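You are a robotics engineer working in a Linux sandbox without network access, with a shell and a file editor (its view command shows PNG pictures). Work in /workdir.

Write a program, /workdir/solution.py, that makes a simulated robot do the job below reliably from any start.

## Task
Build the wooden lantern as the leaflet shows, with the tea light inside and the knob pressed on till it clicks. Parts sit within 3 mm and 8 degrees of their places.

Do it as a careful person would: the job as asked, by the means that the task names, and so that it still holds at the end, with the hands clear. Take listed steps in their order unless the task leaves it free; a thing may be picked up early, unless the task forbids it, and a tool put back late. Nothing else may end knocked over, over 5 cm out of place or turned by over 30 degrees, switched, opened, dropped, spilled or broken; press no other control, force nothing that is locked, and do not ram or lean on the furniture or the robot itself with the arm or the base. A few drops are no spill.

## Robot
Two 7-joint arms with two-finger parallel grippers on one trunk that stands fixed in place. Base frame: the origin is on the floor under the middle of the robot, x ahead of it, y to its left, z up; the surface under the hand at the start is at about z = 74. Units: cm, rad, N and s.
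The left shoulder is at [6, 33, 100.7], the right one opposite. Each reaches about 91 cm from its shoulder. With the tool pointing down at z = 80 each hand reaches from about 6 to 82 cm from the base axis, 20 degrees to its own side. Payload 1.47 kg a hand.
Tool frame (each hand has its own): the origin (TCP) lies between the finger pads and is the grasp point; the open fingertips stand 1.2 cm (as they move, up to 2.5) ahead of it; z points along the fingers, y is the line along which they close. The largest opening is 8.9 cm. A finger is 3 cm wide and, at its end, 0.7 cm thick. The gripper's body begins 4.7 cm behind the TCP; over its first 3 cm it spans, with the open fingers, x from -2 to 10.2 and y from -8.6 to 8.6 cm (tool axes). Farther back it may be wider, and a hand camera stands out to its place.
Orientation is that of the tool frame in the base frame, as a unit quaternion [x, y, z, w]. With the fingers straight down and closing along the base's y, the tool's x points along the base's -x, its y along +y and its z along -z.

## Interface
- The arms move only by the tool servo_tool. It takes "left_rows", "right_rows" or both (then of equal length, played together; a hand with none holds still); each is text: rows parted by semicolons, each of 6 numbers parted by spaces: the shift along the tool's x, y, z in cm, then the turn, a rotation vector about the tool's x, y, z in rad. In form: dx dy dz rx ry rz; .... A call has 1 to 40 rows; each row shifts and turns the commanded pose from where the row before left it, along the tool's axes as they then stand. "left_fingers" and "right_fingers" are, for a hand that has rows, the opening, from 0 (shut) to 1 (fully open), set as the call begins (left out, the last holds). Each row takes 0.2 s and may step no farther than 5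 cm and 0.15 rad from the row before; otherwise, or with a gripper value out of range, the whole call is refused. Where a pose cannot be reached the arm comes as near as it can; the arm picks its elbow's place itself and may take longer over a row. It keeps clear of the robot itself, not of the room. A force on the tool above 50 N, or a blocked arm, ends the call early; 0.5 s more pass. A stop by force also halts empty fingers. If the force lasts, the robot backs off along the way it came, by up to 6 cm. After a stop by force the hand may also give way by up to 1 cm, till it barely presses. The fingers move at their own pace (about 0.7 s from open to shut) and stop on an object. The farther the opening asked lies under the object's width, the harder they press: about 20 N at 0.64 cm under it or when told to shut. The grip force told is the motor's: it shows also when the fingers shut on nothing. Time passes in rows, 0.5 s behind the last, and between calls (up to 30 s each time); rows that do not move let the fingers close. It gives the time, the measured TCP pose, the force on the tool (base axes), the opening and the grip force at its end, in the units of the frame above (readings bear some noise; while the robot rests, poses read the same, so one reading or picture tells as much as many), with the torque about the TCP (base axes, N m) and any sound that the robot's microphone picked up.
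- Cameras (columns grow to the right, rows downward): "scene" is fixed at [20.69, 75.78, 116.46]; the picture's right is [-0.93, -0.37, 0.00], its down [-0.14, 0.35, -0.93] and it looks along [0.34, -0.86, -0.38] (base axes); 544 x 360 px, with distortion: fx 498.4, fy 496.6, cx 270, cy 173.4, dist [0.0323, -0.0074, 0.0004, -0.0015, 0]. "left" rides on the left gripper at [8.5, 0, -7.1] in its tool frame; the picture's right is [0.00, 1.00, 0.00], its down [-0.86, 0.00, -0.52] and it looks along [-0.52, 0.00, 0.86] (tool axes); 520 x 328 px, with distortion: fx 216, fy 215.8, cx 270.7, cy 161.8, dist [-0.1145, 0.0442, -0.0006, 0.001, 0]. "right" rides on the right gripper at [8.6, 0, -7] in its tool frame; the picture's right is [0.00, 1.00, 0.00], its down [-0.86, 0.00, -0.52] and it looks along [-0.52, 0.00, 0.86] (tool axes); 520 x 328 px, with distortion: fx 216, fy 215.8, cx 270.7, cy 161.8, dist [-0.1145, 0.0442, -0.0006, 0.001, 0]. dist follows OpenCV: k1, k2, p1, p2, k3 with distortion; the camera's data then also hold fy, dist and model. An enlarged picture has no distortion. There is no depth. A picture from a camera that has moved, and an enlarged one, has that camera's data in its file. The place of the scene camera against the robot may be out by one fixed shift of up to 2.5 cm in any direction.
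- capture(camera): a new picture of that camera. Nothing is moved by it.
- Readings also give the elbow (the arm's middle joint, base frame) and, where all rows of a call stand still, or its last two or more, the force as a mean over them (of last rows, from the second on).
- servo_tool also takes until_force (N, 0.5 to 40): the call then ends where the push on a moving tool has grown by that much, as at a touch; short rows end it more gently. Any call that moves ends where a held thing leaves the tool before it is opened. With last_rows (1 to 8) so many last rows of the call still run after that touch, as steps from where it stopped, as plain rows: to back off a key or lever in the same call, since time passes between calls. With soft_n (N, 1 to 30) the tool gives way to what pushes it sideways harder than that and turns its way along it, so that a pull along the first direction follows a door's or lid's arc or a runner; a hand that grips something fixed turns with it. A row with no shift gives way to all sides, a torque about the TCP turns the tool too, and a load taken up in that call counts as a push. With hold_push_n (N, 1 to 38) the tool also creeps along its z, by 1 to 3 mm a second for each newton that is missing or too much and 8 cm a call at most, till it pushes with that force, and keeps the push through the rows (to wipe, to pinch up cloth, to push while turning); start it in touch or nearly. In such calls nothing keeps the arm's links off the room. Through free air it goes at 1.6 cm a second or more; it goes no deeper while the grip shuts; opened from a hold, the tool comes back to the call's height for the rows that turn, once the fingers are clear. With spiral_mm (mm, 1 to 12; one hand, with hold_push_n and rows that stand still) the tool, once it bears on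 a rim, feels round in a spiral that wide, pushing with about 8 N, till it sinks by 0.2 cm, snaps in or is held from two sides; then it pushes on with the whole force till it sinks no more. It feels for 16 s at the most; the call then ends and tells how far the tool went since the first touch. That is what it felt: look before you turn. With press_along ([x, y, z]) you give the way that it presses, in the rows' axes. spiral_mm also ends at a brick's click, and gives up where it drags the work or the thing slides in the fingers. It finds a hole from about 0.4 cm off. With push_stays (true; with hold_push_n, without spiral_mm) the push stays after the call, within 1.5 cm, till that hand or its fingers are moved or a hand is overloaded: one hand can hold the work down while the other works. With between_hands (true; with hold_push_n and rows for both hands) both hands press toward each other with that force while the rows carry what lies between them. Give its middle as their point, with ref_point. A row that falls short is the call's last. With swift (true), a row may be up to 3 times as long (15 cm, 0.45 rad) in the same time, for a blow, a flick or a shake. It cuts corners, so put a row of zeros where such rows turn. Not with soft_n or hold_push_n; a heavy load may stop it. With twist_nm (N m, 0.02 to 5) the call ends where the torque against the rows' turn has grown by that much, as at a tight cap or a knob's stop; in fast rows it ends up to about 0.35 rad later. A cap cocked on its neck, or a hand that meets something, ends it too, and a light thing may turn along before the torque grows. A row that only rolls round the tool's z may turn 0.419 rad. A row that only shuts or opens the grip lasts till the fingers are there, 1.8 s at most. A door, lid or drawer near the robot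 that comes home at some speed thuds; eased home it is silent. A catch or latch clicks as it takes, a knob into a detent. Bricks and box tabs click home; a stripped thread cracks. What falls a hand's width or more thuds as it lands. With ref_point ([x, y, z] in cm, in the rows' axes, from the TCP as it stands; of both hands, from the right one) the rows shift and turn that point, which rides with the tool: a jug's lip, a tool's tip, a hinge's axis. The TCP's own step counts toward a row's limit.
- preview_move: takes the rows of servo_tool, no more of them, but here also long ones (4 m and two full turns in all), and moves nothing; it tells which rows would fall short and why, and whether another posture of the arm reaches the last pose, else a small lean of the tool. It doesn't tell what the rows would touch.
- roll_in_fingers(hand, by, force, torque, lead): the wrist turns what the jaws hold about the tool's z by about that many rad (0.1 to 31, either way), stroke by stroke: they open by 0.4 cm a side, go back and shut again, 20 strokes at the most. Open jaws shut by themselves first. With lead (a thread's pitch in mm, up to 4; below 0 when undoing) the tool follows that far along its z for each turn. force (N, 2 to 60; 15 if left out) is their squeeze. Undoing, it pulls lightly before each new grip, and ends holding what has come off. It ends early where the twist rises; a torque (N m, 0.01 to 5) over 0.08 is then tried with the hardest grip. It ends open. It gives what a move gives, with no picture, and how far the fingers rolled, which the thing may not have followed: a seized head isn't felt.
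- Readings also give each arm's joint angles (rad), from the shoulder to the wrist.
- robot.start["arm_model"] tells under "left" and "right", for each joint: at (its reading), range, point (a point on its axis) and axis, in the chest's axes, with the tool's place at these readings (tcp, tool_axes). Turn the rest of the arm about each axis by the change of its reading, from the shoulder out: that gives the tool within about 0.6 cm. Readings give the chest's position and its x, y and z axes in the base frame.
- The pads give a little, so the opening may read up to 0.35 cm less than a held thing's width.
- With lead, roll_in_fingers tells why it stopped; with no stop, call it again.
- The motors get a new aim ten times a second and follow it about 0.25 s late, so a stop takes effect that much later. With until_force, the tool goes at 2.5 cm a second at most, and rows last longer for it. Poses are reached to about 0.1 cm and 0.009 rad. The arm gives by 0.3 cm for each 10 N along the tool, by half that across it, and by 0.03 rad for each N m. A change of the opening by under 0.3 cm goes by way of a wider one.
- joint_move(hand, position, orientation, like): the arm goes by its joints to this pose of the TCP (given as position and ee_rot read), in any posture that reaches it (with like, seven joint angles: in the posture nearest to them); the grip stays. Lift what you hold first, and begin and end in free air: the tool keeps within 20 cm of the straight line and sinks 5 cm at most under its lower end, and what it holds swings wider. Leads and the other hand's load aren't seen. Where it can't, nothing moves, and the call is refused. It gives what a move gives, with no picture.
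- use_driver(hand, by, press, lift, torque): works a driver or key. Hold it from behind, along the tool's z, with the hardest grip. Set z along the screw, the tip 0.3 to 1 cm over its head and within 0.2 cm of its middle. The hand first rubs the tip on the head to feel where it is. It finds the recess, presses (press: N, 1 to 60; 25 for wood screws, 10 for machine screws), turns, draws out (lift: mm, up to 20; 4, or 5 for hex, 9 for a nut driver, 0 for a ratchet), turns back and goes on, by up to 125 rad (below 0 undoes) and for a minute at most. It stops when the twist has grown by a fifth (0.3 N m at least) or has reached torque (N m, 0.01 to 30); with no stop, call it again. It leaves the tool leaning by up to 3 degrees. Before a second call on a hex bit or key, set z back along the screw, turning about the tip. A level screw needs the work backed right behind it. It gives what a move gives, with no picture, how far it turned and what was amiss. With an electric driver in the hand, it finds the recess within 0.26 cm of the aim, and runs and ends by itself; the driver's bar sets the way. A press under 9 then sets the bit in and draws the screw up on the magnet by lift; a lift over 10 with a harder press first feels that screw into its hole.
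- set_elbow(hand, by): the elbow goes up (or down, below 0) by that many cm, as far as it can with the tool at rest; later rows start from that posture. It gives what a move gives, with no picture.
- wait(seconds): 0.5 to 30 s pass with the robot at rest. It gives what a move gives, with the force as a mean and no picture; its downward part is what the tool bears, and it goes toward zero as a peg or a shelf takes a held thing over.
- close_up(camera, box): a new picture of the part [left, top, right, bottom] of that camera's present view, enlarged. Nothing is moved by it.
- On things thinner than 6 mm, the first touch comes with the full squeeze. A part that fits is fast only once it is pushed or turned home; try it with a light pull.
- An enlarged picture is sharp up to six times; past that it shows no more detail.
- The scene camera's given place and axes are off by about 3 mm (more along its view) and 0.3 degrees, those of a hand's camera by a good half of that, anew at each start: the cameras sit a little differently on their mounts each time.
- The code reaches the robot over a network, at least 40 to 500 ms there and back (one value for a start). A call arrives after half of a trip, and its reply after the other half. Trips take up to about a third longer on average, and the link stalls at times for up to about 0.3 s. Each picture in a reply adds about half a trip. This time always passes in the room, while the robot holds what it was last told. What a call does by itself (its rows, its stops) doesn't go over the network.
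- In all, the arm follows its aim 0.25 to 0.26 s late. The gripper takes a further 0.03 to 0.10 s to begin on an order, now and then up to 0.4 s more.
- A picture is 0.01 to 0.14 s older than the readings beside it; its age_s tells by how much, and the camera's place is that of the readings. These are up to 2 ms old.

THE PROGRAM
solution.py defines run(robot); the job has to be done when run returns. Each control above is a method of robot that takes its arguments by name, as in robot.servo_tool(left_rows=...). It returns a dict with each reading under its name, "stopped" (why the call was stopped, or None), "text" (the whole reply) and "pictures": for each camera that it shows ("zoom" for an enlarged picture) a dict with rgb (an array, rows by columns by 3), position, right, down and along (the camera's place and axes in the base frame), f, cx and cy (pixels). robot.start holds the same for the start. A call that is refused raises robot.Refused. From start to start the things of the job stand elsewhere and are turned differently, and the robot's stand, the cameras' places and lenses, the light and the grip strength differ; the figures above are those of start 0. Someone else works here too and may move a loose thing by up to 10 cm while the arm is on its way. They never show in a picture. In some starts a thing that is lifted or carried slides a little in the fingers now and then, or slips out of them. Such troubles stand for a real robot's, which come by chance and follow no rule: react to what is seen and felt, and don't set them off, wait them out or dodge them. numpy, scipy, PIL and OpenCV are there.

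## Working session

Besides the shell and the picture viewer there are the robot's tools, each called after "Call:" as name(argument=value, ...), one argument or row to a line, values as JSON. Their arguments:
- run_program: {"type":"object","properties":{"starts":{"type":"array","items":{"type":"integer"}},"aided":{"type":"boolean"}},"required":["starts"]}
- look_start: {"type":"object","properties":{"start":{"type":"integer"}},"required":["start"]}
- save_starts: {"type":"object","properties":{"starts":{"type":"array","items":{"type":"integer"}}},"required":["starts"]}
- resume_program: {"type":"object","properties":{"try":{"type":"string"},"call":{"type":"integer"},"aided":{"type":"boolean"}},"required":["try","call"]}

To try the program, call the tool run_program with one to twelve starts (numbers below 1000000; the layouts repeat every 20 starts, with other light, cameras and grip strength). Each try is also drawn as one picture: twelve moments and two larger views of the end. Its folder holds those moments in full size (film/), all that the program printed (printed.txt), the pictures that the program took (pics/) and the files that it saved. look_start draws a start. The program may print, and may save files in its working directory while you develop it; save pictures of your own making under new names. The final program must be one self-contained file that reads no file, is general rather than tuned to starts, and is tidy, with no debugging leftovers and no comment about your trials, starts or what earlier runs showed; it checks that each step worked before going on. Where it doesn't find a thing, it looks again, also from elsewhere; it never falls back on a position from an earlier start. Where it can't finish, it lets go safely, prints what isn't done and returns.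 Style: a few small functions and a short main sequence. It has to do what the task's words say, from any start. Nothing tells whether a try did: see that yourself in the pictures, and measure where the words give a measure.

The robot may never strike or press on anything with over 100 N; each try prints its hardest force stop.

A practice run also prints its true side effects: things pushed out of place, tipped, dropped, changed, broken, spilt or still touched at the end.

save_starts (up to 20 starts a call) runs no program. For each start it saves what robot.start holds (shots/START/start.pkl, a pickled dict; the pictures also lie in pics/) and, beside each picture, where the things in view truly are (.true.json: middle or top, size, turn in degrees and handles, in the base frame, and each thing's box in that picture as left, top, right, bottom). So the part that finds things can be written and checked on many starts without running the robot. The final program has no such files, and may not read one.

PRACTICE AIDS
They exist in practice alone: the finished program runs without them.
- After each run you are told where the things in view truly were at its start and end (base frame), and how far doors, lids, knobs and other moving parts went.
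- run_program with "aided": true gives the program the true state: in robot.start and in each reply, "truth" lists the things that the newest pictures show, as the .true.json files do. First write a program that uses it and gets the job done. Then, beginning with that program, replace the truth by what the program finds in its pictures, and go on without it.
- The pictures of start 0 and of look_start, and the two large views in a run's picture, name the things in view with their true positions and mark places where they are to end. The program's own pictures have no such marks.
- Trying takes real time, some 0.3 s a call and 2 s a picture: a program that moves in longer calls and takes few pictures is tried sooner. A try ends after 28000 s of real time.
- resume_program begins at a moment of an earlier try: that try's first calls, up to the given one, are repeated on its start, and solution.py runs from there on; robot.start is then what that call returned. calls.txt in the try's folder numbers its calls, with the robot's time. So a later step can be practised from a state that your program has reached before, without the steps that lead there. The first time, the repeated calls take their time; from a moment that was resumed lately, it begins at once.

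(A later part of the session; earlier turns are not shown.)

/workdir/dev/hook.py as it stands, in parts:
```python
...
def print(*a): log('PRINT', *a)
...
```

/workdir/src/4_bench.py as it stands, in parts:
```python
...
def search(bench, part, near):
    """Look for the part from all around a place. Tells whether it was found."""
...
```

```bash
cd /workdir && ls runs | tr '\n' ' '; echo; grep -n -E "PRINT|plan panel|identify" runs/016_start4/log.txt | cut -c1-210 | head -40; cat dev/drops.py; python3 dev/drops.py runs/017_start* | cut -c1-200
```

```text
002_start0 003_start0 004_start0 005_start0 007_start14 008_start1 008_start10 008_start16 008_start8 009_start0 009_start11 009_start12 009_start8 010_start8 011_start0 011_start1 011_start11 011_start2 011_start3 011_start5 011_start6 011_start8 012_start12 013_start14 014_start14 015_start14 015_start16 015_start17 015_start2 016_start0 016_start10 016_start13 016_start15 016_start18 016_start19 016_start4 016_start7 016_start8 016_start9 017_start20 017_start21 017_start22 017_start23 017_start24 017_start26 017_start27 017_start35 
40:[359] plan panel l w0.4 cost 6 seat pick [44 21 85] yaw 90 lean 0 [ 33 -18   0  42 -72] put [54  4 87] yaw 89 lean 0 [ 50 -32   0  54 -59] call 222
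43:[381] PRINT Trying again: the panel slipped out of the fingers
45:[401]  fit#34 call 251 identify panel l s=0.78 d=[ 0.01  0.14 -0.26] [158.9   2.  -77.1] at [46.09 20.86 80.95] tilt 153 err [-0.01 -0.04  0.05] tyaw -89.0 ttilt 26 of 4 first 0.72
46:[401] identify panel near [45.62 18.16 93.26] s=0.72 at [46.08 20.84 80.92] z [0.45 0.01 0.89] err [-0.02 -0.06  0.02] tyaw -89.0 ttilt 26 cpu 2
48:[415] plan panel l w7.3 cost 35 seat pick [48 21 85] yaw 180 lean 12 [ 43 -15   3  59  13] put [54  4 91] yaw 179 lean -15 [ 45 -34   9  41  41] call 256
50:[423] PRINT Trying again: the panel has been moved
52:[431] plan panel l w7.3 cost 34 seat pick [48 21 85] yaw 181 lean 12 [ 42 -14   3  59  13] put [54  4 91] yaw 179 lean -15 [ 45 -34   9  41  41] call 266
54:[439] PRINT Trying again: the panel has been moved
56:[447] plan panel l w7.3 cost 36 seat pick [48 21 85] yaw 181 lean 12 [ 42 -14   3  59  13] put [54  4 91] yaw 179 lean -15 [ 45 -34   9  41  41] call 276
58:[455] PRINT Trying again: the panel has been moved
60:[463] plan panel l w7.3 cost 36 seat pick [48 21 85] yaw 180 lean 19 [ 46 -14   4  69  12] put [54  4 91] yaw 179 lean -8 [ 48 -33   4  50  35] call 286
62:[471] PRINT Trying again: the panel has been moved
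64:[478] plan panel l w7.3 cost 41 seat pick [48 21 85] yaw 180 lean 5 [ 39 -15   1  49  15] put [54  4 91] yaw 179 lean -23 [ 43 -35  15  32  50] call 296
66:[486] PRINT Trying again: the panel has been moved
68:[494] plan panel l w7.3 cost 39 seat pick [48 21 85] yaw 180 lean -3 [ 36 -16   1  39  18] put [54  4 91] yaw 179 lean -30 [ 41 -35  25  26  60] call 306
70:[502] PRINT Trying again: the panel has been moved
72:[509] plan panel l w7.3 cost 33 seat pick [48 21 85] yaw 180 lean 12 [ 43 -14   3  59  13] put [54  4 91] yaw 179 lean -15 [ 45 -34   9  41  41] call 316
74:[521] PRINT Trying again: the panel has been moved
76:[529] plan panel l w7.3 cost 35 seat pick [48 21 85] yaw 180 lean 12 [ 43 -14   3  59  13] put [54  4 91] yaw 179 lean -15 [ 45 -34   9  41  41] call 329
78:[536] PRINT Trying again: the panel has been moved
80:[544] plan panel l w7.3 cost 49 seat pick [48 21 85] yaw 181 lean -11 [ 33 -17   4  28  22] put [54  4 91] yaw 179 lean -38 [ 39 -37  38  23  67] call 339
# outcome of every drop: truth after it, plans and troubles until the next part
import sys,re,itertools
for d in sys.argv[1:]:
    print('==',d.split('/')[-1]); out=[]; on=False; prev=None
    for l in open(d+'/log.txt'):
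        l=re.sub(r' +',' ',l.rstrip()).replace('[ ','[').replace(' ]',']'); t=l.split(']')[0][1:]
        if 'DROP' in l or 'left the tool' in l: out.append('\n '+t+' '+(l.split('] ',1)[1] if 'DROP' in l else 'SLIP')); on=3
        elif not on: continue
        elif ' identify ' in l and 'near' in l:
            m=re.search(r's=([\d.]+) at (\[.*?\]) z (\[.*?\])(?: err (\[.*?\]) tyaw \S+ ttilt (\d+))?',l)
            e=max(abs(float(x)) for x in m[4][1:-1].split()) if m[4] else -1
            out.append(f"id s{m[1]} {[round(float(x)) for x in m[2][1:-1].split()]} e{e:.1f} t{m[5]}".replace(', ',','))
        elif ' plan ' in l:
            m=re.search(r'plan (\w+).* (.) w(\S+) cost (\d+) (\w+)',l)
            if int(m[4])<13 and m[5]=='seat': on-=1
            if on: out.append(f"{m[1][:3]}:{m[2]}{m[3]}/{m[4]}{m[5][0]}")
        elif 'PRINT' in l and 'slipped' not in l: out.append(' '.join(l.split(': ',1)[-1].replace('the ','').split()[:5])[:28].upper())
        elif 'FAILED' in l: out.append('**FAILED**')
    s=[]
    for k,g in itertools.groupby(out): n=len(list(g)); s.append(k+(f' x{n}' if n>1 else ''))
    for line in ' | '.join(s).split('\n')[1:]: print(line[:420])
== 017_start20
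 124 DROP knob [60.35 -6.83 79.83] | id s1.00 [61,-5,76] e0.2 t0 | kno:r2.48/46r | tea:l3.8/0s | pos:l1.8/0s | 
 340 DROP post [50.69 20.32 94.11] | id s0.36 [49,23,83] e0.8 t0 | id s0.70 [50,23,83] e0.1 t0 | pos:l1.8/5s | pos:l1.8/1s | 
 503 DROP post [48.22 12.65 92.33] | id s0.80 [51,8,78] e0.1 t90 | pos:l1.8/215r | pos:l1.8/74r | pos:l1.8/76r | POST IS NOT WHERE IT | id s0.75 [43,-11,76] e0.1 t90 | pos:l1.8/72r | pos:l1.8/75r | po
 1142 DROP panel [43.87 21.03 93.05] | id s0.81 [46,21,81] e0.2 t25 | pan:l7.3/122r | LEFT ARM DOES NOT GET | pan:l7.3/120r | LEFT ARM DOES NOT GET | pan:l7.3/122r | pan:l7.3/107r | pan:l7.3/109s | FI
 1593 SLIP | FINGERS DID NOT CLOSE ON | id s0.97 [41,-7,75] e0.1 t90 | pan:l7.3/106r | pan:l7.3/94r | FINGERS DID NOT CLOSE ON | id s0.97 [40,-7,75] e0.1 t90 | pan:l7.3/116r | 
 1769 SLIP | FINGERS DID NOT CLOSE ON | id s0.98 [42,-5,75] e0.2 t90 | pan:l7.3/124r | pan:l7.3/93r | 
 1896 SLIP | FINGERS DID NOT CLOSE ON | id s0.95 [41,-7,75] e0.1 t90 | pan:l7.3/116r | FINGERS DID NOT CLOSE ON | **FAILED** | pan:l0.4/15s | 
 1989 DROP panel [49.27 7.5 95.85] | id s0.92 [49,14,79] e0.1 t75 | pan:l7.3/178r | THERE IS NO WAY TO | pan:l0.4/22s | pan:l0.4/3s | 
 2181 DROP panel [50.54 9.01 95.91] | id s0.97 [53,16,76] e0.1 t78 | pan:l7.3/94r | pan:l7.3/84s | THERE IS NO WAY TO x5 | pan:l7.3/109r | FINGERS DID NOT CLOSE ON | THERE IS NO WAY TO x8 | **FAILED**
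 2564 DROP frame [53.78 -9.82 91.47] | id s0.75 [54,-13,75] e0.1 t0 | fra:r3.0/2s | roo:r3.0/1s | 
 2668 DROP roof [39.73 -15.57 85.25] | id s0.94 [40,-16,78] e0.1 t0 | roo:r3.0/2s | kno:r2.48/0s | [2791] PRINT THE LANTERN IS
== 017_start21
 248 SLIP | id s0.76 [54,35,76] e0.1 t99 | pos:l1.8/68r | 
 312 SLIP | id s0.74 [52,33,76] e0.1 t104 | pos:l1.8/62s | pos:l1.8/1s | 
 453 SLIP | id s0.87 [56,20,77] e0.1 t90 | pos:l1.8/223r | pos:r1.8/28s | id s0.81 [63,29,81] e0.1 t10 | pos:l1.8/2s | pan:l0.4/8s | 
 710 DROP panel [59.2 -1.58 96.08] | id s0.94 [57,1,82] e0.1 t2 | pan:l0.4/29s | pan:l0.4/4s | pan:l0.4/17s | PANEL IS NOT WHERE IT | pan:l0.4/21s | PANEL IS NOT WHERE IT | pan:l0.4/19s | 
 933 DROP panel [56.03 7.35 95.13] | id s0.84 [57,6,79] e0.2 t31 | pan:l7.3/44s | FINGERS MET SOMETHING ON THE | pan:r7.3/42s | FINGERS MET SOMETHING ON THE | pan:l7.3/44s | FINGERS MET SOMETHING ON T
 1227 DROP frame [55.59 -4.22 91.42] | id s0.92 [53,-16,76] e0.2 t180 | THERE IS NO WAY TO x3 | id s0.82 [53,-16,75] e0.1 t180 | fra:r3.0/2s | roo:r3.0/3s | 
 1406 DROP roof [54.35 -4.16 93.94] | id s0.84 [54,-7,92] e0.0 t0 | roo:r3.0/2s | kno:r2.48/0s | [1532] PRINT THE LANTERN IS
== 017_start22
 176 DROP tea light [43.54 -12.75 81.1] | id s0.95 [41,-15,79] e0.0 t0 | tea:r3.8/2s | pos:l1.8/1s | 
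 585 DROP panel [38.89 6.12 90.76] | id s0.77 [39,6,80] e0.2 t3 | pan:l0.4/8s | pan:r0.4/7s | 
 717 DROP panel [43.78 -2.21 96.09] | id s0.82 [45,-4,79] e0.1 t46 | pan:r7.3/44s | FINGERS MET SOMETHING ON THE | pan:r7.3/47s | FINGERS MET SOMETHING ON THE | pan:r7.3/52s | FINGERS MET SOMETHING ON
== 017_start23
 538 DROP post [60.46 24.04 94.15] | id s0.79 [75,21,75] e0.2 t90 | pos:l1.8/86r | pos:l1.8/61s | pan:l0.4/7s | 
 725 DROP panel [57.39 1.54 95.94] | id s0.70 [54,13,80] e0.3 t90 | THERE IS NO WAY TO | pan:l0.4/6s | FINGERS DID NOT CLOSE ON | pan:l0.4/5s | FINGERS DID NOT CLOSE ON | 
 1143 DROP panel [53.06 14.5 92.3] | id s0.93 [47,16,77] e0.2 t105 | pan:r7.3/95r | THERE IS NO WAY TO | **FAILED** | pan:l0.4/11s | 
 1284 DROP panel [56.52 9.21 95.28] | id s0.71 [57,13,77] e0.3 t90 | id s0.31 [59,11,80] e1.7 t30 | PANEL IS NOT TO BE | id s0.45 [59,12,81] e0.1 t30 | id s0.32 [59,12,79] e2.1 t30 | PANEL IS NOT TO B
 5679 DROP roof [53.23 -12.67 94.03] | id s0.24 [52,-16,78] e1.6 t0 | id s0.40 [53,-15,79] e1.4 t0 | roo:r3.0/3s | 
 5804 SLIP | id s0.82 [59,-20,77] e0.1 t138 | THERE IS NO WAY TO x12 | **FAILED** | ROOF COULD NOT BE PUT
== 017_start24
 189 DROP post [48.93 14.91 94.05] | LEFT ARM DOES NOT GET | id s0.56 [42,33,81] e0.1 t0 | pos:l1.8/1s | pos:l1.8/0s | 
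 396 DROP post [46.62 5.1 86.45] | id s0.67 [47,1,78] e0.2 t90 | pos:l1.8/33s | pos:l1.8/0s | 
 526 DROP post [55.6 28.97 94.23] | id s0.62 [53,24,77] e0.2 t90 | pos:l1.8/59s | POST IS NOT IN FINGERS | pos:l1.8/49s | POST IS NOT WHERE IT | id s0.58 [53,24,77] e0.3 t90 | id s0.60 [53,24,77] e0.2
 901 DROP panel [47.1 14.67 94.64] | id s0.98 [37,10,75] e0.2 t90 | pan:r7.3/92r | pan:r7.3/85r | pan:r7.3/82r | pan:r7.3/118s | id s0.73 [52,21,80] e0.2 t4 | pan:l0.4/4s | pan:l0.4/5s | 
 1332 DROP roof [47.86 -12.63 92.44] | id s0.96 [48,-14,78] e0.1 t0 | roo:r3.0/2s | 
 1392 SLIP | id s0.95 [47,-14,78] e0.1 t0 | roo:r3.0/1s | kno:r2.48/0s | [1523] PRINT THE LANTERN IS
== 017_start26
 244 DROP post [68.28 0.59 86.33] | id s0.75 [68,2,81] e0.2 t0 | pos:l1.8/5s | pos:l1.8/3s | 
 548 DROP panel [63.59 5.25 93.9] | id s0.81 [63,8,81] e0.2 t2 | pan:r0.4/14s | pan:l0.4/13s | 
 680 DROP panel [65.71 1.89 95.69] | id s0.91 [64,9,76] e0.1 t90 | pan:l7.3/213r | THERE IS NO WAY TO | pan:l0.4/23s | 
 790 DROP panel [68.18 4.04 92.71] | id s1.00 [78,0,75] e0.1 t94 | THERE IS NO WAY TO x10 | **FAILED** | THERE IS NO WAY TO x14 | **FAILED** | fra:r3.0/0s | 
 1113 DROP frame [64.98 -7.8 91.27] | id s0.86 [65,-11,89] e0.1 t0 | fra:r3.0/2s | roo:r3.0/2s | 
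 1223 DROP roof [63.43 -16.78 93.76] | id s0.11 [61,-18,79] e1.6 t8 | id s0.14 [59,-19,78] e3.6 t8 | id s0.24 [89,-15,81] e26.2 t8 | id s0.07 [75,39,76] e56.2 t8 | id s0.09 [77,39,76] e56.5 t8 | ROOF 
 2215 DROP knob [54.65 -21.48 85.39] | id s0.85 [54,-29,76] e0.1 t180 | THERE IS NO WAY TO x13 | **FAILED** | KNOB COULD NOT BE PUT
== 017_start27
 133 DROP tea light [50.08 -11.47 81.18] | id s0.85 [49,-14,79] e0.1 t0 | tea:r3.8/2s | pos:l1.8/2s | 
 563 DROP panel [48.86 -4. 96.1] | id s0.96 [50,-1,78] e0.1 t51 | pan:r0.4/68s | RIGHT ARM DOES NOT GET | pan:r0.4/73s | RIGHT ARM DOES NOT GET | pan:r0.4/73s | RIGHT ARM DOES NOT GET | pan:r0.4/66s |
 951 DROP panel [50.63 -4.91 95.98] | id s0.99 [65,-3,76] e0.1 t93 | THERE IS NO WAY TO | pan:l0.4/5s | 
 1025 DROP panel [52.63 -1.8 92.95] | id s0.97 [56,1,76] e0.1 t82 | pan:l7.3/84r | pan:l7.3/75r | pan:l7.3/76r x2 | pan:l7.3/85s | pan:r0.4/7s | THERE IS NO WAY TO x14 | **FAILED** | fra:r3.0/0s
== 017_start35
 131 DROP tea light [58.74 -0.5 81.14] | id s0.78 [57,0,77] e0.1 t0 | tea:r3.8/1s | pos:l1.8/4s | 
 251 DROP post [67.13 -0.04 87.76] | id s0.81 [66,3,83] e0.1 t0 | pos:l1.8/6s | pos:l1.8/2s | 
 792 DROP panel [60.52 -1.45 95.94] | id s0.63 [66,-1,80] e0.7 t42 | id s0.26 [66,-2,82] e1.1 t42 | PANEL IS NOT TO BE | id s0.63 [65,-1,80] e0.3 t42 | THERE IS NO WAY TO x12 | **FAILED** | fra:r3.0/1
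 1174 DROP frame [68.17 -16.24 90.81] | id s0.75 [68,-18,75] e0.1 t0 | fra:r3.0/1s | FRAME DOES NOT GO INTO | fra:r3.0/5s | FRAME DOES NOT GO INTO
```

```bash
cd /workdir && sed -n '80,400p' runs/016_start4/log.txt | grep -E "PRINT|plan |identify|stop" | cut -c1-200 | head -30; cat dev/show.py; ls runs/016_start4 runs/016_start4/film | head -40
```

```text
[544] plan panel l w7.3 cost 49 seat pick [48 21 85] yaw 181 lean -11 [ 33 -17   4  28  22] put [54  4 91] yaw 179 lean -38 [ 39 -37  38  23  67] call 339
[577]   stop 358 enter/seat_load/transfer [53.45, 3.52, 96.88] [-0.9, 0.5, 1.1] stopped in row 9 (left hand): the force on the tool changed by as much as was asked; the commanded pose now lies on the 
[584]   stop 364 enter/seat_load/transfer [53.46, 3.5, 97.29] [1.0, -0.2, 1.3] stopped in row 8 (left hand): the force on the tool changed by as much as was asked; the commanded pose now lies on the r
[592]   stop 372 enter/seat_load/transfer [53.33, 3.64, 97.23] [0.2, 0.3, 0.5] stopped in row 7 (left hand): the force on the tool changed by as much as was asked; the commanded pose now lies on the r
# usage: show.py out run:fit[:view] ...
from off import *
ims=[]
for a in sys.argv[2:]:
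    a=a.split(':'); r=rec(a[0],int(a[1]))
    for v in r['views'] if len(a)<3 else [r['views'][int(a[2])]]:
        im=draw(v,r['part'].solids(r['where']),r['others']); ims.append(cv2.resize(im,(520,328),interpolation=cv2.INTER_AREA))
while len(ims)%2: ims.append(ims[0]*0)
cv2.imwrite('/workdir/v/'+sys.argv[1]+'.png',np.vstack([np.hstack(ims[i:i+2]) for i in range(0,len(ims),2)]))
runs/016_start4:
calls.txt
film
film.png
fits.pkl
log.txt
pics
printed.txt
solution.py
states.pkl
trace.txt

runs/016_start4/film:
00_0s.png
01_32s.png
02_59s.png
03_93s.png
04_125s.png
05_157s.png
06_198s.png
07_248s.png
08_313s.png
09_411s.png
10_509s.png
11_606s.png
```

```bash
cd /workdir && sed -n '80,400p' runs/016_start4/log.txt | cut -c1-200 | head -30; grep -n "w7.3.*seat" runs/017_start*/log.txt | cut -c1-170
```

```text
[544] plan panel l w7.3 cost 49 seat pick [48 21 85] yaw 181 lean -11 [ 33 -17   4  28  22] put [54  4 91] yaw 179 lean -38 [ 39 -37  38  23  67] call 339
[552]  fit#52 call 342 take panel l s=0.53 d=[-0.18 -0.01 -0.  ] [ 0.  -0.   0.6] at [46.02 20.9  81.09] tilt 27 err [-0.08 -0.    0.19] tyaw -89.0 ttilt 26
[570]  fit#53 call 353 take_aim panel l s=0.60 d=[ 0.42  0.   -1.6 ] [-0.  -9.4  0.3] at [54.39  3.66 92.42] tilt 10 err [ 0.29 -0.04 -1.38] tyaw -91.0 ttilt 2 of 15 first 0.47
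[570]  fit#54 call 353 take_aim base l s=0.77 d=[-0.2   0.02  0.01] [-0.  -0.   0.1] at [49.58  3.6  75.8 ] tilt 0 err [-0.12 -0.    0.  ] tyaw -90.0 ttilt 0
[577]   stop 358 enter/seat_load/transfer [53.45, 3.52, 96.88] [-0.9, 0.5, 1.1] stopped in row 9 (left hand): the force on the tool changed by as much as was asked; the commanded pose now lies on the 
[579]  fit#55 call 360 take_aim panel l s=0.85 d=[1.54 0.05 0.16] [ -0.2 -18.3  -0. ] at [55.31  3.55 94.33] tilt 19 err [-0.39  0.05  0.23] tyaw -91.0 ttilt 16 of 4 first 0.58
[579]  fit#56 call 360 take_aim base l s=0.72 d=[0.04 0.01 0.  ] [-0.  -0.1 -0.1] at [49.63  3.6  75.8 ] tilt 0 err [-0.07  0.    0.  ] tyaw -90.0 ttilt 0
[584]   stop 364 enter/seat_load/transfer [53.46, 3.5, 97.29] [1.0, -0.2, 1.3] stopped in row 8 (left hand): the force on the tool changed by as much as was asked; the commanded pose now lies on the r
[586]  fit#57 call 366 take_aim panel l s=0.85 d=[-0.13 -0.07  0.12] [ 0.1  3.5 -0. ] at [53.56  3.45 94.28] tilt 4 err [-0.14  0.05  0.38] tyaw -92.0 ttilt 6
[586]  fit#58 call 366 take_aim base l s=0.86 d=[-0.02 -0.02  0.  ] [0.  0.1 0.3] at [49.61  3.59 75.8 ] tilt 0 err [-0.09 -0.01  0.  ] tyaw -90.0 ttilt 0
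[592]   stop 372 enter/seat_load/transfer [53.33, 3.64, 97.23] [0.2, 0.3, 0.5] stopped in row 7 (left hand): the force on the tool changed by as much as was asked; the commanded pose now lies on the r
[594]  fit#59 call 374 take_aim panel l s=0.87 d=[-0.12 -0.03  0.17] [ 0.1  2.6 -0. ] at [53.72  3.65 94.35] tilt 2 err [-0.18  0.05  0.45] tyaw -91.0 ttilt 5
[594]  fit#60 call 374 take_aim base l s=0.87 d=[-0.01  0.01  0.  ] [-0.   0.1 -0. ] at [49.6   3.59 75.81] tilt 0 err [-0.1  -0.01  0.01] tyaw -90.0 ttilt 0
[606] Traceback (most recent call last):
  File "solution.py", line 1335, in run
    try: _run(_Robot(robot))
         ~~~~^^^^^^^^^^^^^^^
  File "solution.py", line 1262, in run
    install(bench, kind, seat)
    ~~~~~~~^^^^^^^^^^^^^^^^^^^
  File "solution.py", line 1241, in install
    raise Trouble(f'the {kind} could not be put in')
<run_path>.Trouble: the panel could not be put in

[606] end real 461 cpu 60
runs/017_start20/log.txt:136:[1458] plan panel l w7.3 cost 109 seat pick [35 -5 78] yaw 125 lean -45 [ 28 -57   5 -46  -5] put [52  4 91] yaw 0 lean 45 [  36  -47   56  -
runs/017_start20/log.txt:221:[2269] plan panel l w7.3 cost 84 seat pick [36 -7 78] yaw 126 lean -37 [ 30 -57   7 -29  -7] put [50 10 88] yaw 269 lean 53 [39 -8 52 58 53] 
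runs/017_start21/log.txt:116:[976] plan panel l w7.3 cost 44 seat pick [59  5 83] yaw 139 lean 1 [ 53 -28   0  55 -13] put [55  3 91] yaw 90 lean -30 [ 46 -23  28  46 -90
runs/017_start21/log.txt:121:[997] plan panel r w7.3 cost 42 seat pick [59  5 83] yaw 139 lean 1 [ 58  35   1  60 -76] put [55  3 91] yaw 270 lean -30 [48 29 27 45 84] ca
runs/017_start21/log.txt:126:[1031] plan panel l w7.3 cost 44 seat pick [59  5 83] yaw 138 lean 1 [ 53 -28   0  55 -13] put [55  3 91] yaw 90 lean -30 [ 46 -23  28  46 -9
runs/017_start21/log.txt:131:[1051] plan panel l w7.3 cost 42 seat pick [59  5 83] yaw 138 lean 1 [ 53 -28   0  55 -13] put [55  3 91] yaw 90 lean -30 [ 46 -23  28  46 -9
runs/017_start21/log.txt:136:[1071] plan panel l w7.3 cost 46 seat pick [59  5 83] yaw 138 lean 16 [ 60 -29   3  80 -11] put [55  3 91] yaw 90 lean -15 [ 49 -27  13  50 -
runs/017_start21/log.txt:141:[1097] plan panel l w7.3 cost 43 seat pick [59  5 83] yaw 138 lean -7 [ 50 -28   2  42 -15] put [55  3 91] yaw 90 lean -37 [  46  -21   37   
runs/017_start22/log.txt:73:[762] plan panel r w7.3 cost 44 seat pick [48 -6 82] yaw 138 lean 9 [ 43  30   9  45 -64] put [ 45 -15  91] yaw 90 lean -37 [  46   40   22   
runs/017_start22/log.txt:78:[786] plan panel r w7.3 cost 47 seat pick [48 -7 82] yaw 136 lean 2 [ 42  31   2  41 -73] put [ 45 -15  91] yaw 270 lean -45 [ 34   5  43  57 
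runs/017_start22/log.txt:83:[816] plan panel r w7.3 cost 52 seat pick [48 -7 82] yaw -45 lean -2 [ 42  31   3  41 106] put [ 45 -15  91] yaw 90 lean 45 [ 34   5  43  57 -
runs/017_start22/log.txt:88:[848] plan panel r w7.3 cost 54 seat pick [48 -7 82] yaw 134 lean 3 [ 42  31   3  41 -74] put [ 45 -15  91] yaw 270 lean -45 [ 34   5  43  57 
runs/017_start22/log.txt:93:[878] plan panel r w7.3 cost 63 seat pick [48 -7 82] yaw 133 lean 3 [ 42  31   3  41 -75] put [ 45 -15  91] yaw 270 lean -45 [ 34   5  43  57 
runs/017_start22/log.txt:98:[908] plan panel r w7.3 cost 61 seat pick [47 -7 81] yaw -48 lean -4 [ 42  31   4  40 106] put [ 45 -15  91] yaw 90 lean 45 [ 34   5  43  57 -
runs/017_start22/log.txt:103:[940] plan panel r w7.3 cost 92 seat pick [47 -7 81] yaw -49 lean -4 [ 41  31   5  40 105] put [ 45 -16  91] yaw 270 lean 45 [48 42 25 88 37]
runs/017_start22/log.txt:108:[972] plan panel r w7.3 cost 126 seat pick [47 -6 81] yaw -50 lean -12 [ 42  29  13  43 113] put [ 45 -15  91] yaw 270 lean 37 [46 40 22 81 3
runs/017_start22/log.txt:113:[1004] plan panel r w7.3 cost 168 seat pick [47 -7 82] yaw 130 lean -10 [ 40  36  11  38 -97] put [ 45 -15  91] yaw 90 lean -60 [  51   46   
runs/017_start22/log.txt:118:[1037] plan panel r w7.3 cost 157 seat pick [46 -7 81] yaw -50 lean -13 [ 42  29  13  43 113] put [ 45 -15  91] yaw 270 lean 37 [46 40 22 81 
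runs/017_start22/log.txt:123:[1069] plan panel r w7.3 cost 202 seat pick [46 -6 81] yaw -49 lean -12 [ 42  29  13  43 115] put [ 45 -16  91] yaw 90 lean 38 [ 34   8  37  
runs/017_start22/log.txt:128:[1100] plan panel r w7.3 cost 179 seat pick [46 -6 81] yaw -49 lean -12 [ 42  29  13  43 114] put [ 45 -15  91] yaw 270 lean 37 [46 40 22 81 
runs/017_start22/log.txt:133:[1132] plan panel r w7.3 cost 167 seat pick [47 -7 81] yaw -50 lean -5 [ 41  31   5  40 105] put [ 45 -15  91] yaw 90 lean 45 [ 34   5  43  5
runs/017_start24/log.txt:115:[1050] plan panel r w7.3 cost 118 seat pick [ 49 -24  77] yaw 191 lean -30 [ 25  12   0 -22   0] put [50 -3 90] yaw 91 lean 60 [ 39  16  63  
runs/017_start27/log.txt:133:[1198] plan panel l w7.3 cost 85 seat pick [38 11 78] yaw 143 lean -53 [ 21 -39   5 -78  -2] put [50 -5 89] yaw -90 lean 45 [ 43 -31  50  40 
```

```bash
cd /workdir && f(){ sed -n "$2,$3p" runs/017_start$1/log.txt | sed 's/ \+/ /g' | cut -c1-165; echo; }; f 20 136 143; f 20 221 230; f 24 115 128; f 27 133 141
```

```text
[1458] plan panel l w7.3 cost 109 seat pick [35 -5 78] yaw 125 lean -45 [ 28 -57 5 -46 -5] put [52 4 91] yaw 0 lean 45 [ 36 -47 56 -31 -168] call 723
[1471] fit#84 call 728 take panel l s=0.63 d=[-0.15 -0.04 -0.05] [ 0. 0. -0.] at [37.39 -8.92 75.25] tilt 90 err [-0.11 -0.02 0.15] tyaw 37.0 ttilt 90
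[1481] PRINT Trying again: the fingers did not close on the panel
[1496] fit#85 call 742 examine panel r s=0.23 d=[ 0.08 -0.6 -0.16] [-1.2 3.3 -8.7] at [37.47 -9.51 75.09] tilt 89 err [-2.83 -1.61 -0.01] tyaw 28.0 ttilt 90
[1511] fit#86 call 751 identify panel r s=0.87 d=[-0.16 0.14 -0.17] [ 3. 0.9 179.8] at [40.38 -7.91 75.08] tilt 90 err [ 0.08 -0.01 -0.02] tyaw 28.0 ttilt 90 of 2 fi
[1511] identify panel near [37.39 -8.92 75.25] s=0.85 at [40.37 -7.91 75.05] z [-0.47 0.88 -0.01] err [ 0.07 -0.01 -0.05] tyaw 28.0 ttilt 90 cpu 2
[1526] fit#87 call 757 examine panel r s=1.00 d=[-0.04 -0.07 -0.01] [ 1.6 -1.6 -0. ] at [40.33 -7.98 75.05] tilt 90 err [ 0.03 -0.08 -0.05] tyaw 28.0 ttilt 90
[1526] plan panel l w7.3 cost 97 rest pick [ 42 -11 77] yaw 118 lean 0 [ 49 -51 0 42 -11] put [ 40 -12 77] yaw 127 lean 0 [ 48 -53 0 41 0] call 757

[2269] plan panel l w7.3 cost 84 seat pick [36 -7 78] yaw 126 lean -37 [ 30 -57 7 -29 -7] put [50 10 88] yaw 269 lean 53 [39 -8 52 58 53] call 1131
[2288] fit#131 call 1139 take panel l s=1.00 d=[-0.16 0.01 0.02] [-0. 0. 0.1] at [37.31 -8.53 75.32] tilt 90 err [-0.09 -0.03 -0.08] tyaw 37.0 ttilt 90
[2307] fit#132 call 1147 take_aim panel l s=0.99 d=[-0.12 -0.05 -0.13] [ 0.1 -0.2 0. ] at [50.01 7.91 93.99] tilt 0 err [-0.09 -0.09 -0.01] tyaw 179.0 ttilt 0
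[2307] fit#133 call 1147 take_aim base l s=0.95 d=[-0.01 0.08 0.01] [-0. 0. 0.1] at [50. 3.86 75.82] tilt 0 err [-0.1 -0.04 0.02] tyaw -92.0 ttilt 0
[2329] fit#134 call 1157 examine panel l s=0.95 d=[ 0. -0.02 -0.05] [0.3 0.1 0. ] at [50.1 8.07 81.83] tilt 0 err [-0.1 -0.03 -0.07] tyaw 179.0 ttilt 0
[2329] fit#135 call 1157 examine base l s=0.88 d=[ 0.02 -0.08 -0. ] [0. 0. 0.1] at [50.03 3.79 75.82] tilt 0 err [-0.07 -0.11 0.02] tyaw -92.0 ttilt 0
[2339] PRINT Trying again: there is no way to take the panel where it lies
[2339] fit#136 call 1162 examine panel l s=0.92 d=[-0.03 0. 0. ] [ 0.1 -1.1 0. ] at [37.1 21.41 75.05] tilt 89 err [-0.1 0.01 -0.05] tyaw 159.0 ttilt 90
[2351] PRINT Trying again: there is no way to take the panel where it lies
[2351] fit#137 call 1167 examine panel l s=0.85 d=[-0.01 -0.02 0.06] [-0.2 -0.3 0.1] at [37.09 21.4 75.1 ] tilt 89 err [-0.11 -0. 0. ] tyaw 159.0 ttilt 90

[1050] plan panel r w7.3 cost 118 seat pick [ 49 -24 77] yaw 191 lean -30 [ 25 12 0 -22 0] put [50 -3 90] yaw 91 lean 60 [ 39 16 63 58 -57] call 541
[1065] fit#78 call 547 take panel r s=1.00 d=[-0.01 0.03 -0.03] [-0. 0. 0.1] at [ 52.26 -23.28 75.09] tilt 90 err [ 0.06 0.02 -0.01] tyaw -78.0 ttilt 90
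[1084] fit#79 call 558 take_aim panel r s=0.91 d=[ 0. -0.05 -0.16] [0. 0.1 0. ] at [49.8 -0.55 94.03] tilt 0 err [ 0. -0.05 0.03] tyaw -179.0 ttilt 0
[1084] fit#80 call 558 take_aim base r s=0.89 d=[ 0.12 -0.22 0. ] [-0. -0. -0.1] at [49.71 3.46 75.82] tilt 0 err [ 0.01 -0.04 0.02] tyaw -89.0 ttilt 0
[1109] fit#81 call 571 examine panel r s=0.96 d=[-0.07 -0.05 -0.03] [-0.1 0.2 -0.1] at [49.71 -0.79 81.86] tilt 0 err [ 0.01 0.01 -0.04] tyaw -179.0 ttilt 0
[1109] fit#82 call 571 examine base r s=0.87 d=[-0.01 0.03 0.02] [ 0.1 -0.1 0.2] at [49.7 3.48 75.84] tilt 0 err [-0. -0.02 0.04] tyaw -89.0 ttilt 0
[1124] fit#83 call 578 examine panel l s=0.38 d=[-0.73 -0.14 0.54] [-2.6 1.6 5.8] at [51.38 21.21 80.62] tilt 3 err [-0.32 0.31 0.52] tyaw -90.0 ttilt 4
[1140] fit#84 call 587 identify panel l s=0.74 d=[ 0.11 0.2 -0.26] [ 9. -1.1 -2.1] at [51.64 21.14 79.97] tilt 176 err [-0.06 0.24 -0.13] tyaw -90.0 ttilt 4 of 4 fir
[1140] identify panel near [52.1 21.34 80.08] s=0.73 at [51.63 21.15 79.99] z [-0.07 0.01 1. ] err [-0.07 0.25 -0.11] tyaw -90.0 ttilt 4 cpu 2
[1154] fit#85 call 592 examine panel l s=0.81 d=[-0.03 -0.01 0.13] [ 0.2 0.6 -0.2] at [51.6 21.14 80.12] tilt 4 err [-0.1 0.24 0.02] tyaw -90.0 ttilt 4
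[1154] plan panel l w0.4 cost 4 seat pick [51 21 85] yaw 90 lean -0 [ 39 -15 1 39 -74] put [50 8 87] yaw 181 lean -0 [ 44 -30 0 50 31] call 592
[1160] fit#86 call 595 take panel l s=0.91 d=[-0.02 -0.13 -0.01] [ 0. -0.1 -0.1] at [51.59 21.01 80.11] tilt 4 err [-0.11 0.11 0.01] tyaw -90.0 ttilt 4
[1173] fit#87 call 602 take_aim panel l s=0.99 d=[-0.02 0.15 -0.04] [-0. 0.4 -0.2] at [49.53 7.87 94.25] tilt 0 err [0.03 0.17 0.05] tyaw 1.0 ttilt 0
[1173] fit#88 call 602 take_aim base l s=0.83 d=[-0.07 0.18 -0. ] [-0. -0.1 -0.3] at [49.62 3.66 75.84] tilt 0 err [-0.08 0.16 0.04] tyaw -89.0 ttilt 0

[1198] plan panel l w7.3 cost 85 seat pick [38 11 78] yaw 143 lean -53 [ 21 -39 5 -78 -2] put [50 -5 89] yaw -90 lean 45 [ 43 -31 50 40 78] call 582
[1202] fit#81 call 585 take panel l s=0.99 d=[ 0.02 -0.02 -0.01] [ 0. -0. -0.1] at [40.3 9.56 76.04] tilt 98 err [ 0. 0.16 -0.06] tyaw -124.0 ttilt 98
[1219] fit#82 call 592 take_aim panel l s=0.97 d=[ 0.02 0.23 -0.3 ] [ 0.8 -0. -0. ] at [49.89 -7.12 94. ] tilt 1 err [-0.01 0.08 0. ] tyaw -1.0 ttilt 0
[1219] fit#83 call 592 take_aim base l s=0.79 d=[-0.02 0.32 -0.04] [-0. -0. -0.1] at [ 49.99 -11.17 75.83] tilt 0 err [-0.01 0.23 0.03] tyaw -90.0 ttilt 0
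[1230] stop 601 enter/seat_load/transfer [50.04, -5.19, 94.96] [0.3, 0.8, 0.4] stopped in row 8 (left hand): the force on the tool changed by as much as was asked; t
[1231] fit#84 call 603 take_aim panel l s=0.95 d=[-0.03 -0.03 0. ] [-0.6 -0.1 -0. ] at [50. -6.87 94.25] tilt 1 err [ 0. 0.03 -0.05] tyaw -1.0 ttilt 2
[1231] fit#85 call 603 take_aim base l s=0.82 d=[-0.03 -0.09 -0.02] [ 0. -0. 0.3] at [ 49.97 -11.26 75.8 ] tilt 0 err [-0.03 0.14 0. ] tyaw -90.0 ttilt 0
[1236] stop 606 enter/seat_load/transfer [50.03, -5.28, 94.95] [0.4, -0.6, 0.7] stopped in row 7 (left hand): the force on the tool changed by as much as was asked; 
[1238] fit#86 call 608 take_aim panel l s=0.98 d=[0.02 0.05 0. ] [-0.2 -0.1 -0. ] at [49.92 -7.03 94.14] tilt 0 err [ 0.02 0.07 -0.06] tyaw -1.0 ttilt 1
```

```bash
cd /workdir && for s in 20 24 27; do grep -n -E "does not get|REFUSED" runs/017_start$s/log.txt | cut -c1-260 | head -5; done; t(){ awk -v a=$2 -v b=$3 '$2>=a && $2<=b' runs/017_start$1/trace.txt | sed 's/ \+/ /g; s/F \[[^]]*\]//' | cut -c1-190; echo; }; t 20 1180 1235; t 24 186 225; t 27 600 640
```

```text
120:[1223]   REFUSED joint_move it found no way there; nothing moved
122:[1244] PRINT Trying again: the left arm does not get to where it should
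126:[1298]   REFUSED joint_move it found no way there; nothing moved
128:[1327] PRINT Trying again: the left arm does not get to where it should
17:[211] PRINT Trying again: the left arm does not get to where it should
72:[630] PRINT Trying again: the right arm does not get to where it should
75:[662] PRINT Trying again: the right arm does not get to where it should
78:[698] PRINT Trying again: the right arm does not get to where it should
81:[734] PRINT Trying again: the right arm does not get to where it should
84:[770] PRINT Trying again: the right arm does not get to where it should
621 1180.9 servo l travel/look/examine [45.64, 20.95, 95.3]  w 8.88 0.0 q [ 0.06 -0.36 0.27 2.52 0. 0.7 0.32] e [ 0. 32. 130.]
623 1194.3 servo l travel/take/transfer [43.78, 21.13, 90.74]  w 8.88 0.0 q [ 0.38 -0.41 -0.07 2.82 -2.23 0.34 2.43] e [ -0. 36. 129.]
624 1195.2 servo l travel/take/transfer [43.84, 21.17, 90.04]  w 8.88 0.0 q [ 0.4 -0.39 -0.08 2.82 -2.26 0.36 2.47] e [ 0. 36. 129.]
626 1200.8 servo l take/transfer/transfer [43.78, 20.96, 78.93]  w 8.88 0.0 q [ 0.53 0.06 -0.07 2.8 -2.57 0.72 2.97] e [ 12. 30. 130.]
627 1201.6 servo l settle/take/transfer [43.79, 20.98, 78.95]  w 8.88 0.1 q [ 0.53 0.06 -0.07 2.8 -2.57 0.72 2.97] e [ 12. 30. 130.]
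628 1202.5 servo l settle/take/transfer [43.7, 20.93, 78.8]  w 8.88 0.0 q [ 0.53 0.06 -0.07 2.8 -2.58 0.72 2.98] e [ 12. 30. 130.]
629 1204.2 servo l grip/take/transfer [43.68, 20.98, 78.83]  w 7.3 20.2 q [ 0.53 0.06 -0.07 2.8 -2.58 0.72 2.98] e [ 12. 30. 130.]
630 1206.3 servo l lift/transfer/transfer [43.78, 21.05, 80.87]  w 7.3 21.1 q [ 0.52 -0.03 -0.09 2.81 -2.55 0.65 2.91] e [ 10. 31. 130.]
631 1216.7 servo l travel/set_down/transfer [40.39, -3.48, 92.13]  w 7.3 20.9 q [ 2.72 -0.8 -1.6 1.94 -0.83 1.29 -0.81] e [ 27. 37. 121.]
632 1219.5 servo l travel/set_down/transfer [39.9, -6.77, 81.95]  w 7.3 20.8 q [ 2.99 -0.9 -1.85 1.94 -1.1 1.2 -0.9 ] e [ 31. 32. 118.]
633 1222.7 servo l rise/travel/set_down [39.89, -6.71, 112.81]  w 7.3 20.2 q [ 3.06 -0.59 -1.61 1.32 -0.72 1.8 -1.21] e [ 23. 29. 125.]
634 1226.1 servo l travel/set_down/transfer [39.93, -6.84, 76.86]  w 7.3 20.6 q [ 3.06 -0.94 -1.98 1.94 -1.16 1.11 -0.87] e [ 31. 30. 116.]
635 1234.9 servo l travel/set_down/transfer [43.17, 17.06, 88.98]  w 7.3 21.4 q [-0.06 -0.24 0.44 3.02 -0.14 -0.49 0.21] e [ 4. 31. 130.]

97 188.3 servo l travel/enter/seat_load [47.93, 17.67, 98.9]  w 1.81 21.9 q [-0.12 -0.1 0.45 2.08 0.05 1.16 0.3 ] e [ 8. 31. 131.]
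98 189.4 servo l travel/enter/seat_load [48.94, 14.91, 98.92]  w 2.64 0.1 q [-0.09 -0.03 0.48 2. 0.01 1.16 0.39] e [ 10. 31. 130.]
99 190.5 servo l travel/enter/seat_load [48.93, 14.86, 99.02]  w 1.02 21.9 q [-0.09 -0.03 0.48 2. 0.02 1.16 0.38] e [ 10. 31. 130.]
100 193.6 servo l travel/enter/seat_load [54.16, -0.79, 91.16]  w 1.02 22.4 q [ 0.16 0.51 0.56 1.6 -0.3 1.12 0.8 ] e [ 23. 27. 124.]
101 194.5 servo l travel/enter/seat_load [54.38, -0.88, 90.82]  w 1.02 22.2 q [ 0.17 0.51 0.56 1.6 -0.3 1.1 0.8 ] e [ 23. 27. 124.]
102 200.5 servo l travel/set_down/transfer [42.36, 33.24, 98.16]  w 1.02 21.9 q [-0.29 -0.38 0.26 2.36 0.09 1.15 -0.09] e [ 1. 30. 130.]
103 202.7 servo l rise/travel/set_down [42.49, 33.25, 117.01]  w 1.02 21.6 q [-0.28 -0.33 0.22 1.77 0.06 1.69 -0.08] e [ 2. 31. 130.]
104 203.9 joint l swing/travel/set_down [42.43, 33.14, 117.99]  w 1.02 21.8 q [-0.02 -0.31 0.01 1.74 0. 1.71 -0.01] e [ 2. 33. 130.]
105 206.0 servo l travel/set_down/transfer [42.59, 32.9, 99.33]  w 1.02 22.0 q [-0.02 -0.37 0.02 2.33 0.01 1.18 -0.01] e [ 1. 33. 130.]
106 207.7 servo l travel/set_down/transfer [43.33, 32.99, 90.2]  w 1.02 21.8 q [-0.02 -0.24 0.02 2.5 0.01 0.87 -0.01] e [ 4. 33. 131.]
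107 209.4 servo l grip/let_go/transfer [43.37, 33.04, 90.16]  w 2.18 0.2 q [-0.02 -0.24 0.01 2.5 0.01 0.87 -0.01] e [ 4. 33. 131.]
108 211.4 servo l let_go/transfer/transfer [42.62, 33.21, 93.29]  w 2.18 0.1 q [-0.02 -0.31 0.01 2.46 0.01 0.98 -0.02] e [ 2. 33. 130.]
109 215.1 servo l travel/look/examine [42.64, 29.37, 98.05]  w 8.88 0.0 q [ 0.23 -0.34 -0.09 2.34 -0.1 1.16 -1.38] e [ 1. 35. 130.]
110 216.4 servo l rise/travel/look [42.64, 29.44, 104.05]  w 8.88 0.0 q [ 0.24 -0.37 -0.08 2.19 -0.1 1.33 -1.39] e [ 1. 35. 130.]
111 217.6 joint l swing/travel/look [43.38, 29.34, 106.04]  w 8.88 0.2 q [ 0.49 -0.36 -0.29 2.11 -0.17 1.4 -1.32] e [ 2. 37. 130.]
112 218.9 servo l travel/look/examine [43.31, 29.4, 99.92]  w 8.88 0.0 q [ 0.48 -0.35 -0.3 2.28 -0.18 1.22 -1.32] e [ 2. 37. 130.]
114 223.0 servo l travel/look/examine [42.92, 32.87, 100.5]  w 8.88 0.1 q [ 0.1 -0.59 -0.09 2.55 -0.07 0.89 0.06] e [ -6. 35. 128.]

322 603.6 servo r travel/look/examine [49.08, -1.22, 93.04]  w 8.87 0.1 q [ 0.45 0.12 0.25 2.08 -0.3 0.74 0.89] e [ 13. -28. 129.]
323 604.5 servo r travel/look/examine [49.03, -1.21, 92.23]  w 8.87 0.1 q [ 0.45 0.13 0.25 2.09 -0.31 0.73 0.9 ] e [ 14. -28. 129.]
325 621.8 servo r travel/take/transfer [44.22, 2.41, 93.17]  w 2.35 0.1 q [ 0.6 0.95 0.44 0.79 -0.34 2.13 -1.43] e [ 27. -16. 114.]
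326 625.4 servo r travel/take/transfer [45.52, 6.08, 93.03]  w 2.35 0.1 q [ 0.9 1. 0.37 0.81 -0.86 2.11 -2.05] e [ 21. -10. 112.]
327 626.9 servo r travel/take/transfer [47.32, 7.69, 87.67]  w 2.35 0.1 q [ 1.01 1.26 0.12 0.47 -0.74 2.1 -2.17] e [ 21. -8. 105.]
328 628.0 servo r grip/let_go/transfer [47.32, 7.7, 87.69]  w 3.54 0.0 q [ 1.01 1.26 0.12 0.48 -0.74 2.09 -2.17] e [ 21. -7. 105.]
329 630.1 servo r let_go/transfer/transfer [42.82, 7.78, 92.73]  w 3.54 0.0 q [ 1.05 0.99 0.1 0.8 -0.65 2.08 -2.08] e [ 19. -9. 112.]
330 636.7 servo r travel/look/examine [49.44, 2.52, 91.61]  w 8.89 0.0 q [ 0.66 0.38 0.05 1.68 -0.07 1.13 -0.83] e [ 18. -23. 126.]
331 637.6 servo r travel/look/examine [49.44, 2.53, 91.64]  w 8.89 0.1 q [ 0.66 0.38 0.05 1.68 -0.07 1.13 -0.83] e [ 18. -23. 126.]
```

```bash
cd /workdir && sed -n '70,72p' runs/017_start27/log.txt | cut -c1-200;  sed -n '118,119p' runs/017_start20/log.txt | cut -c1-200; python3 -c "
import pickle
s=pickle.load(open('shots/0/start.pkl','rb'))
for k,v in s['arm_model']['left'].items(): print(k,v)
"; cat runs/017_start*/trace.txt runs/016*/trace.txt | python3 -c "
import sys,re,numpy as np
Q=np.array([[float(x) for x in re.search(r' q \[(.*?)\]',l)[1].split()] for l in sys.stdin if ' q [' in l]); print(len(Q),Q.min(0),Q.max(0),(abs(Q[:,4])>1.7).sum(),(Q[:,5]<0).sum())"
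```

```text
[604]  fit#49 call 324 examine panel r s=0.96 d=[-0.02 -0.06 -0.14] [-0.7  0.4  0.6] at [49.58 -1.18 78.23] tilt 50 err [-0.02 -0.08 -0.07] tyaw 172.0 ttilt 51
[604] plan panel r w0.4 cost 68 seat pick [47  3 81] yaw -1 lean 11 [ 61  56  27 100 115] put [ 53 -16  91] yaw 180 lean 15 [ 51  18   4  76 -16] call 324
[630] PRINT Trying again: the right arm does not get to where it should
[1181] plan panel l w7.3 cost 122 rest pick [44 21 79] yaw 181 lean -56 [ 22 -37  24 -73  14] put [40 -7 77] yaw 37 lean 7 [ 45 -52   8  37 -82] call 622
[1195]  fit#76 call 625 take panel l s=0.85 d=[-0.07 -0.05 -0.01] [ 0.1  0.1 -0.3] at [46.13 20.96 80.97] tilt 27 err [ 0.03 -0.04  0.27] tyaw -90.0 ttilt 25
at [1.12731, -0.73182, -0.62273, 2.15915, -0.40038, 1.60989, -2.52095]
range [[-3.05433, 3.05433], [-2.02458, 2.05949], [-3.05433, 3.05433], [-0.05236, 3.15905], [-3.05433, 3.05433], [-1.65806, 3.10669], [-3.05433, 3.05433]]
point [[6.0, 33.0, 0.0], [6.0, 33.0, 0.0], [-2.4, 50.69, 21.8], [1.73, 49.13, 24.65], [31.11, 31.86, 33.1], [31.11, 31.86, 33.1], [37.29, 27.44, 23.4]]
axis [[0.0, 0.0, -1.0], [0.9033, 0.4291, 0.0], [0.2867, -0.6036, -0.7439], [0.5474, 0.7405, -0.3898], [-0.8131, 0.5808, -0.0386], [0.5812, 0.8137, -0.0003], [0.0005, 0.0, 1.0]]
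slides [False, False, False, False, False, False, False]
tcp [37.28, 27.44, 8.42]
tool_axes [[-1.0, -0.0004, 0.0005], [-0.0004, 1.0, 0.0], [-0.0005, 0.0, -1.0]]
12105 [-1.58 -1.05 -2.09  0.33 -3.08 -1.67 -2.91] [3.07 1.36 2.6  3.02 3.08 2.41 3.05] 73 87
```

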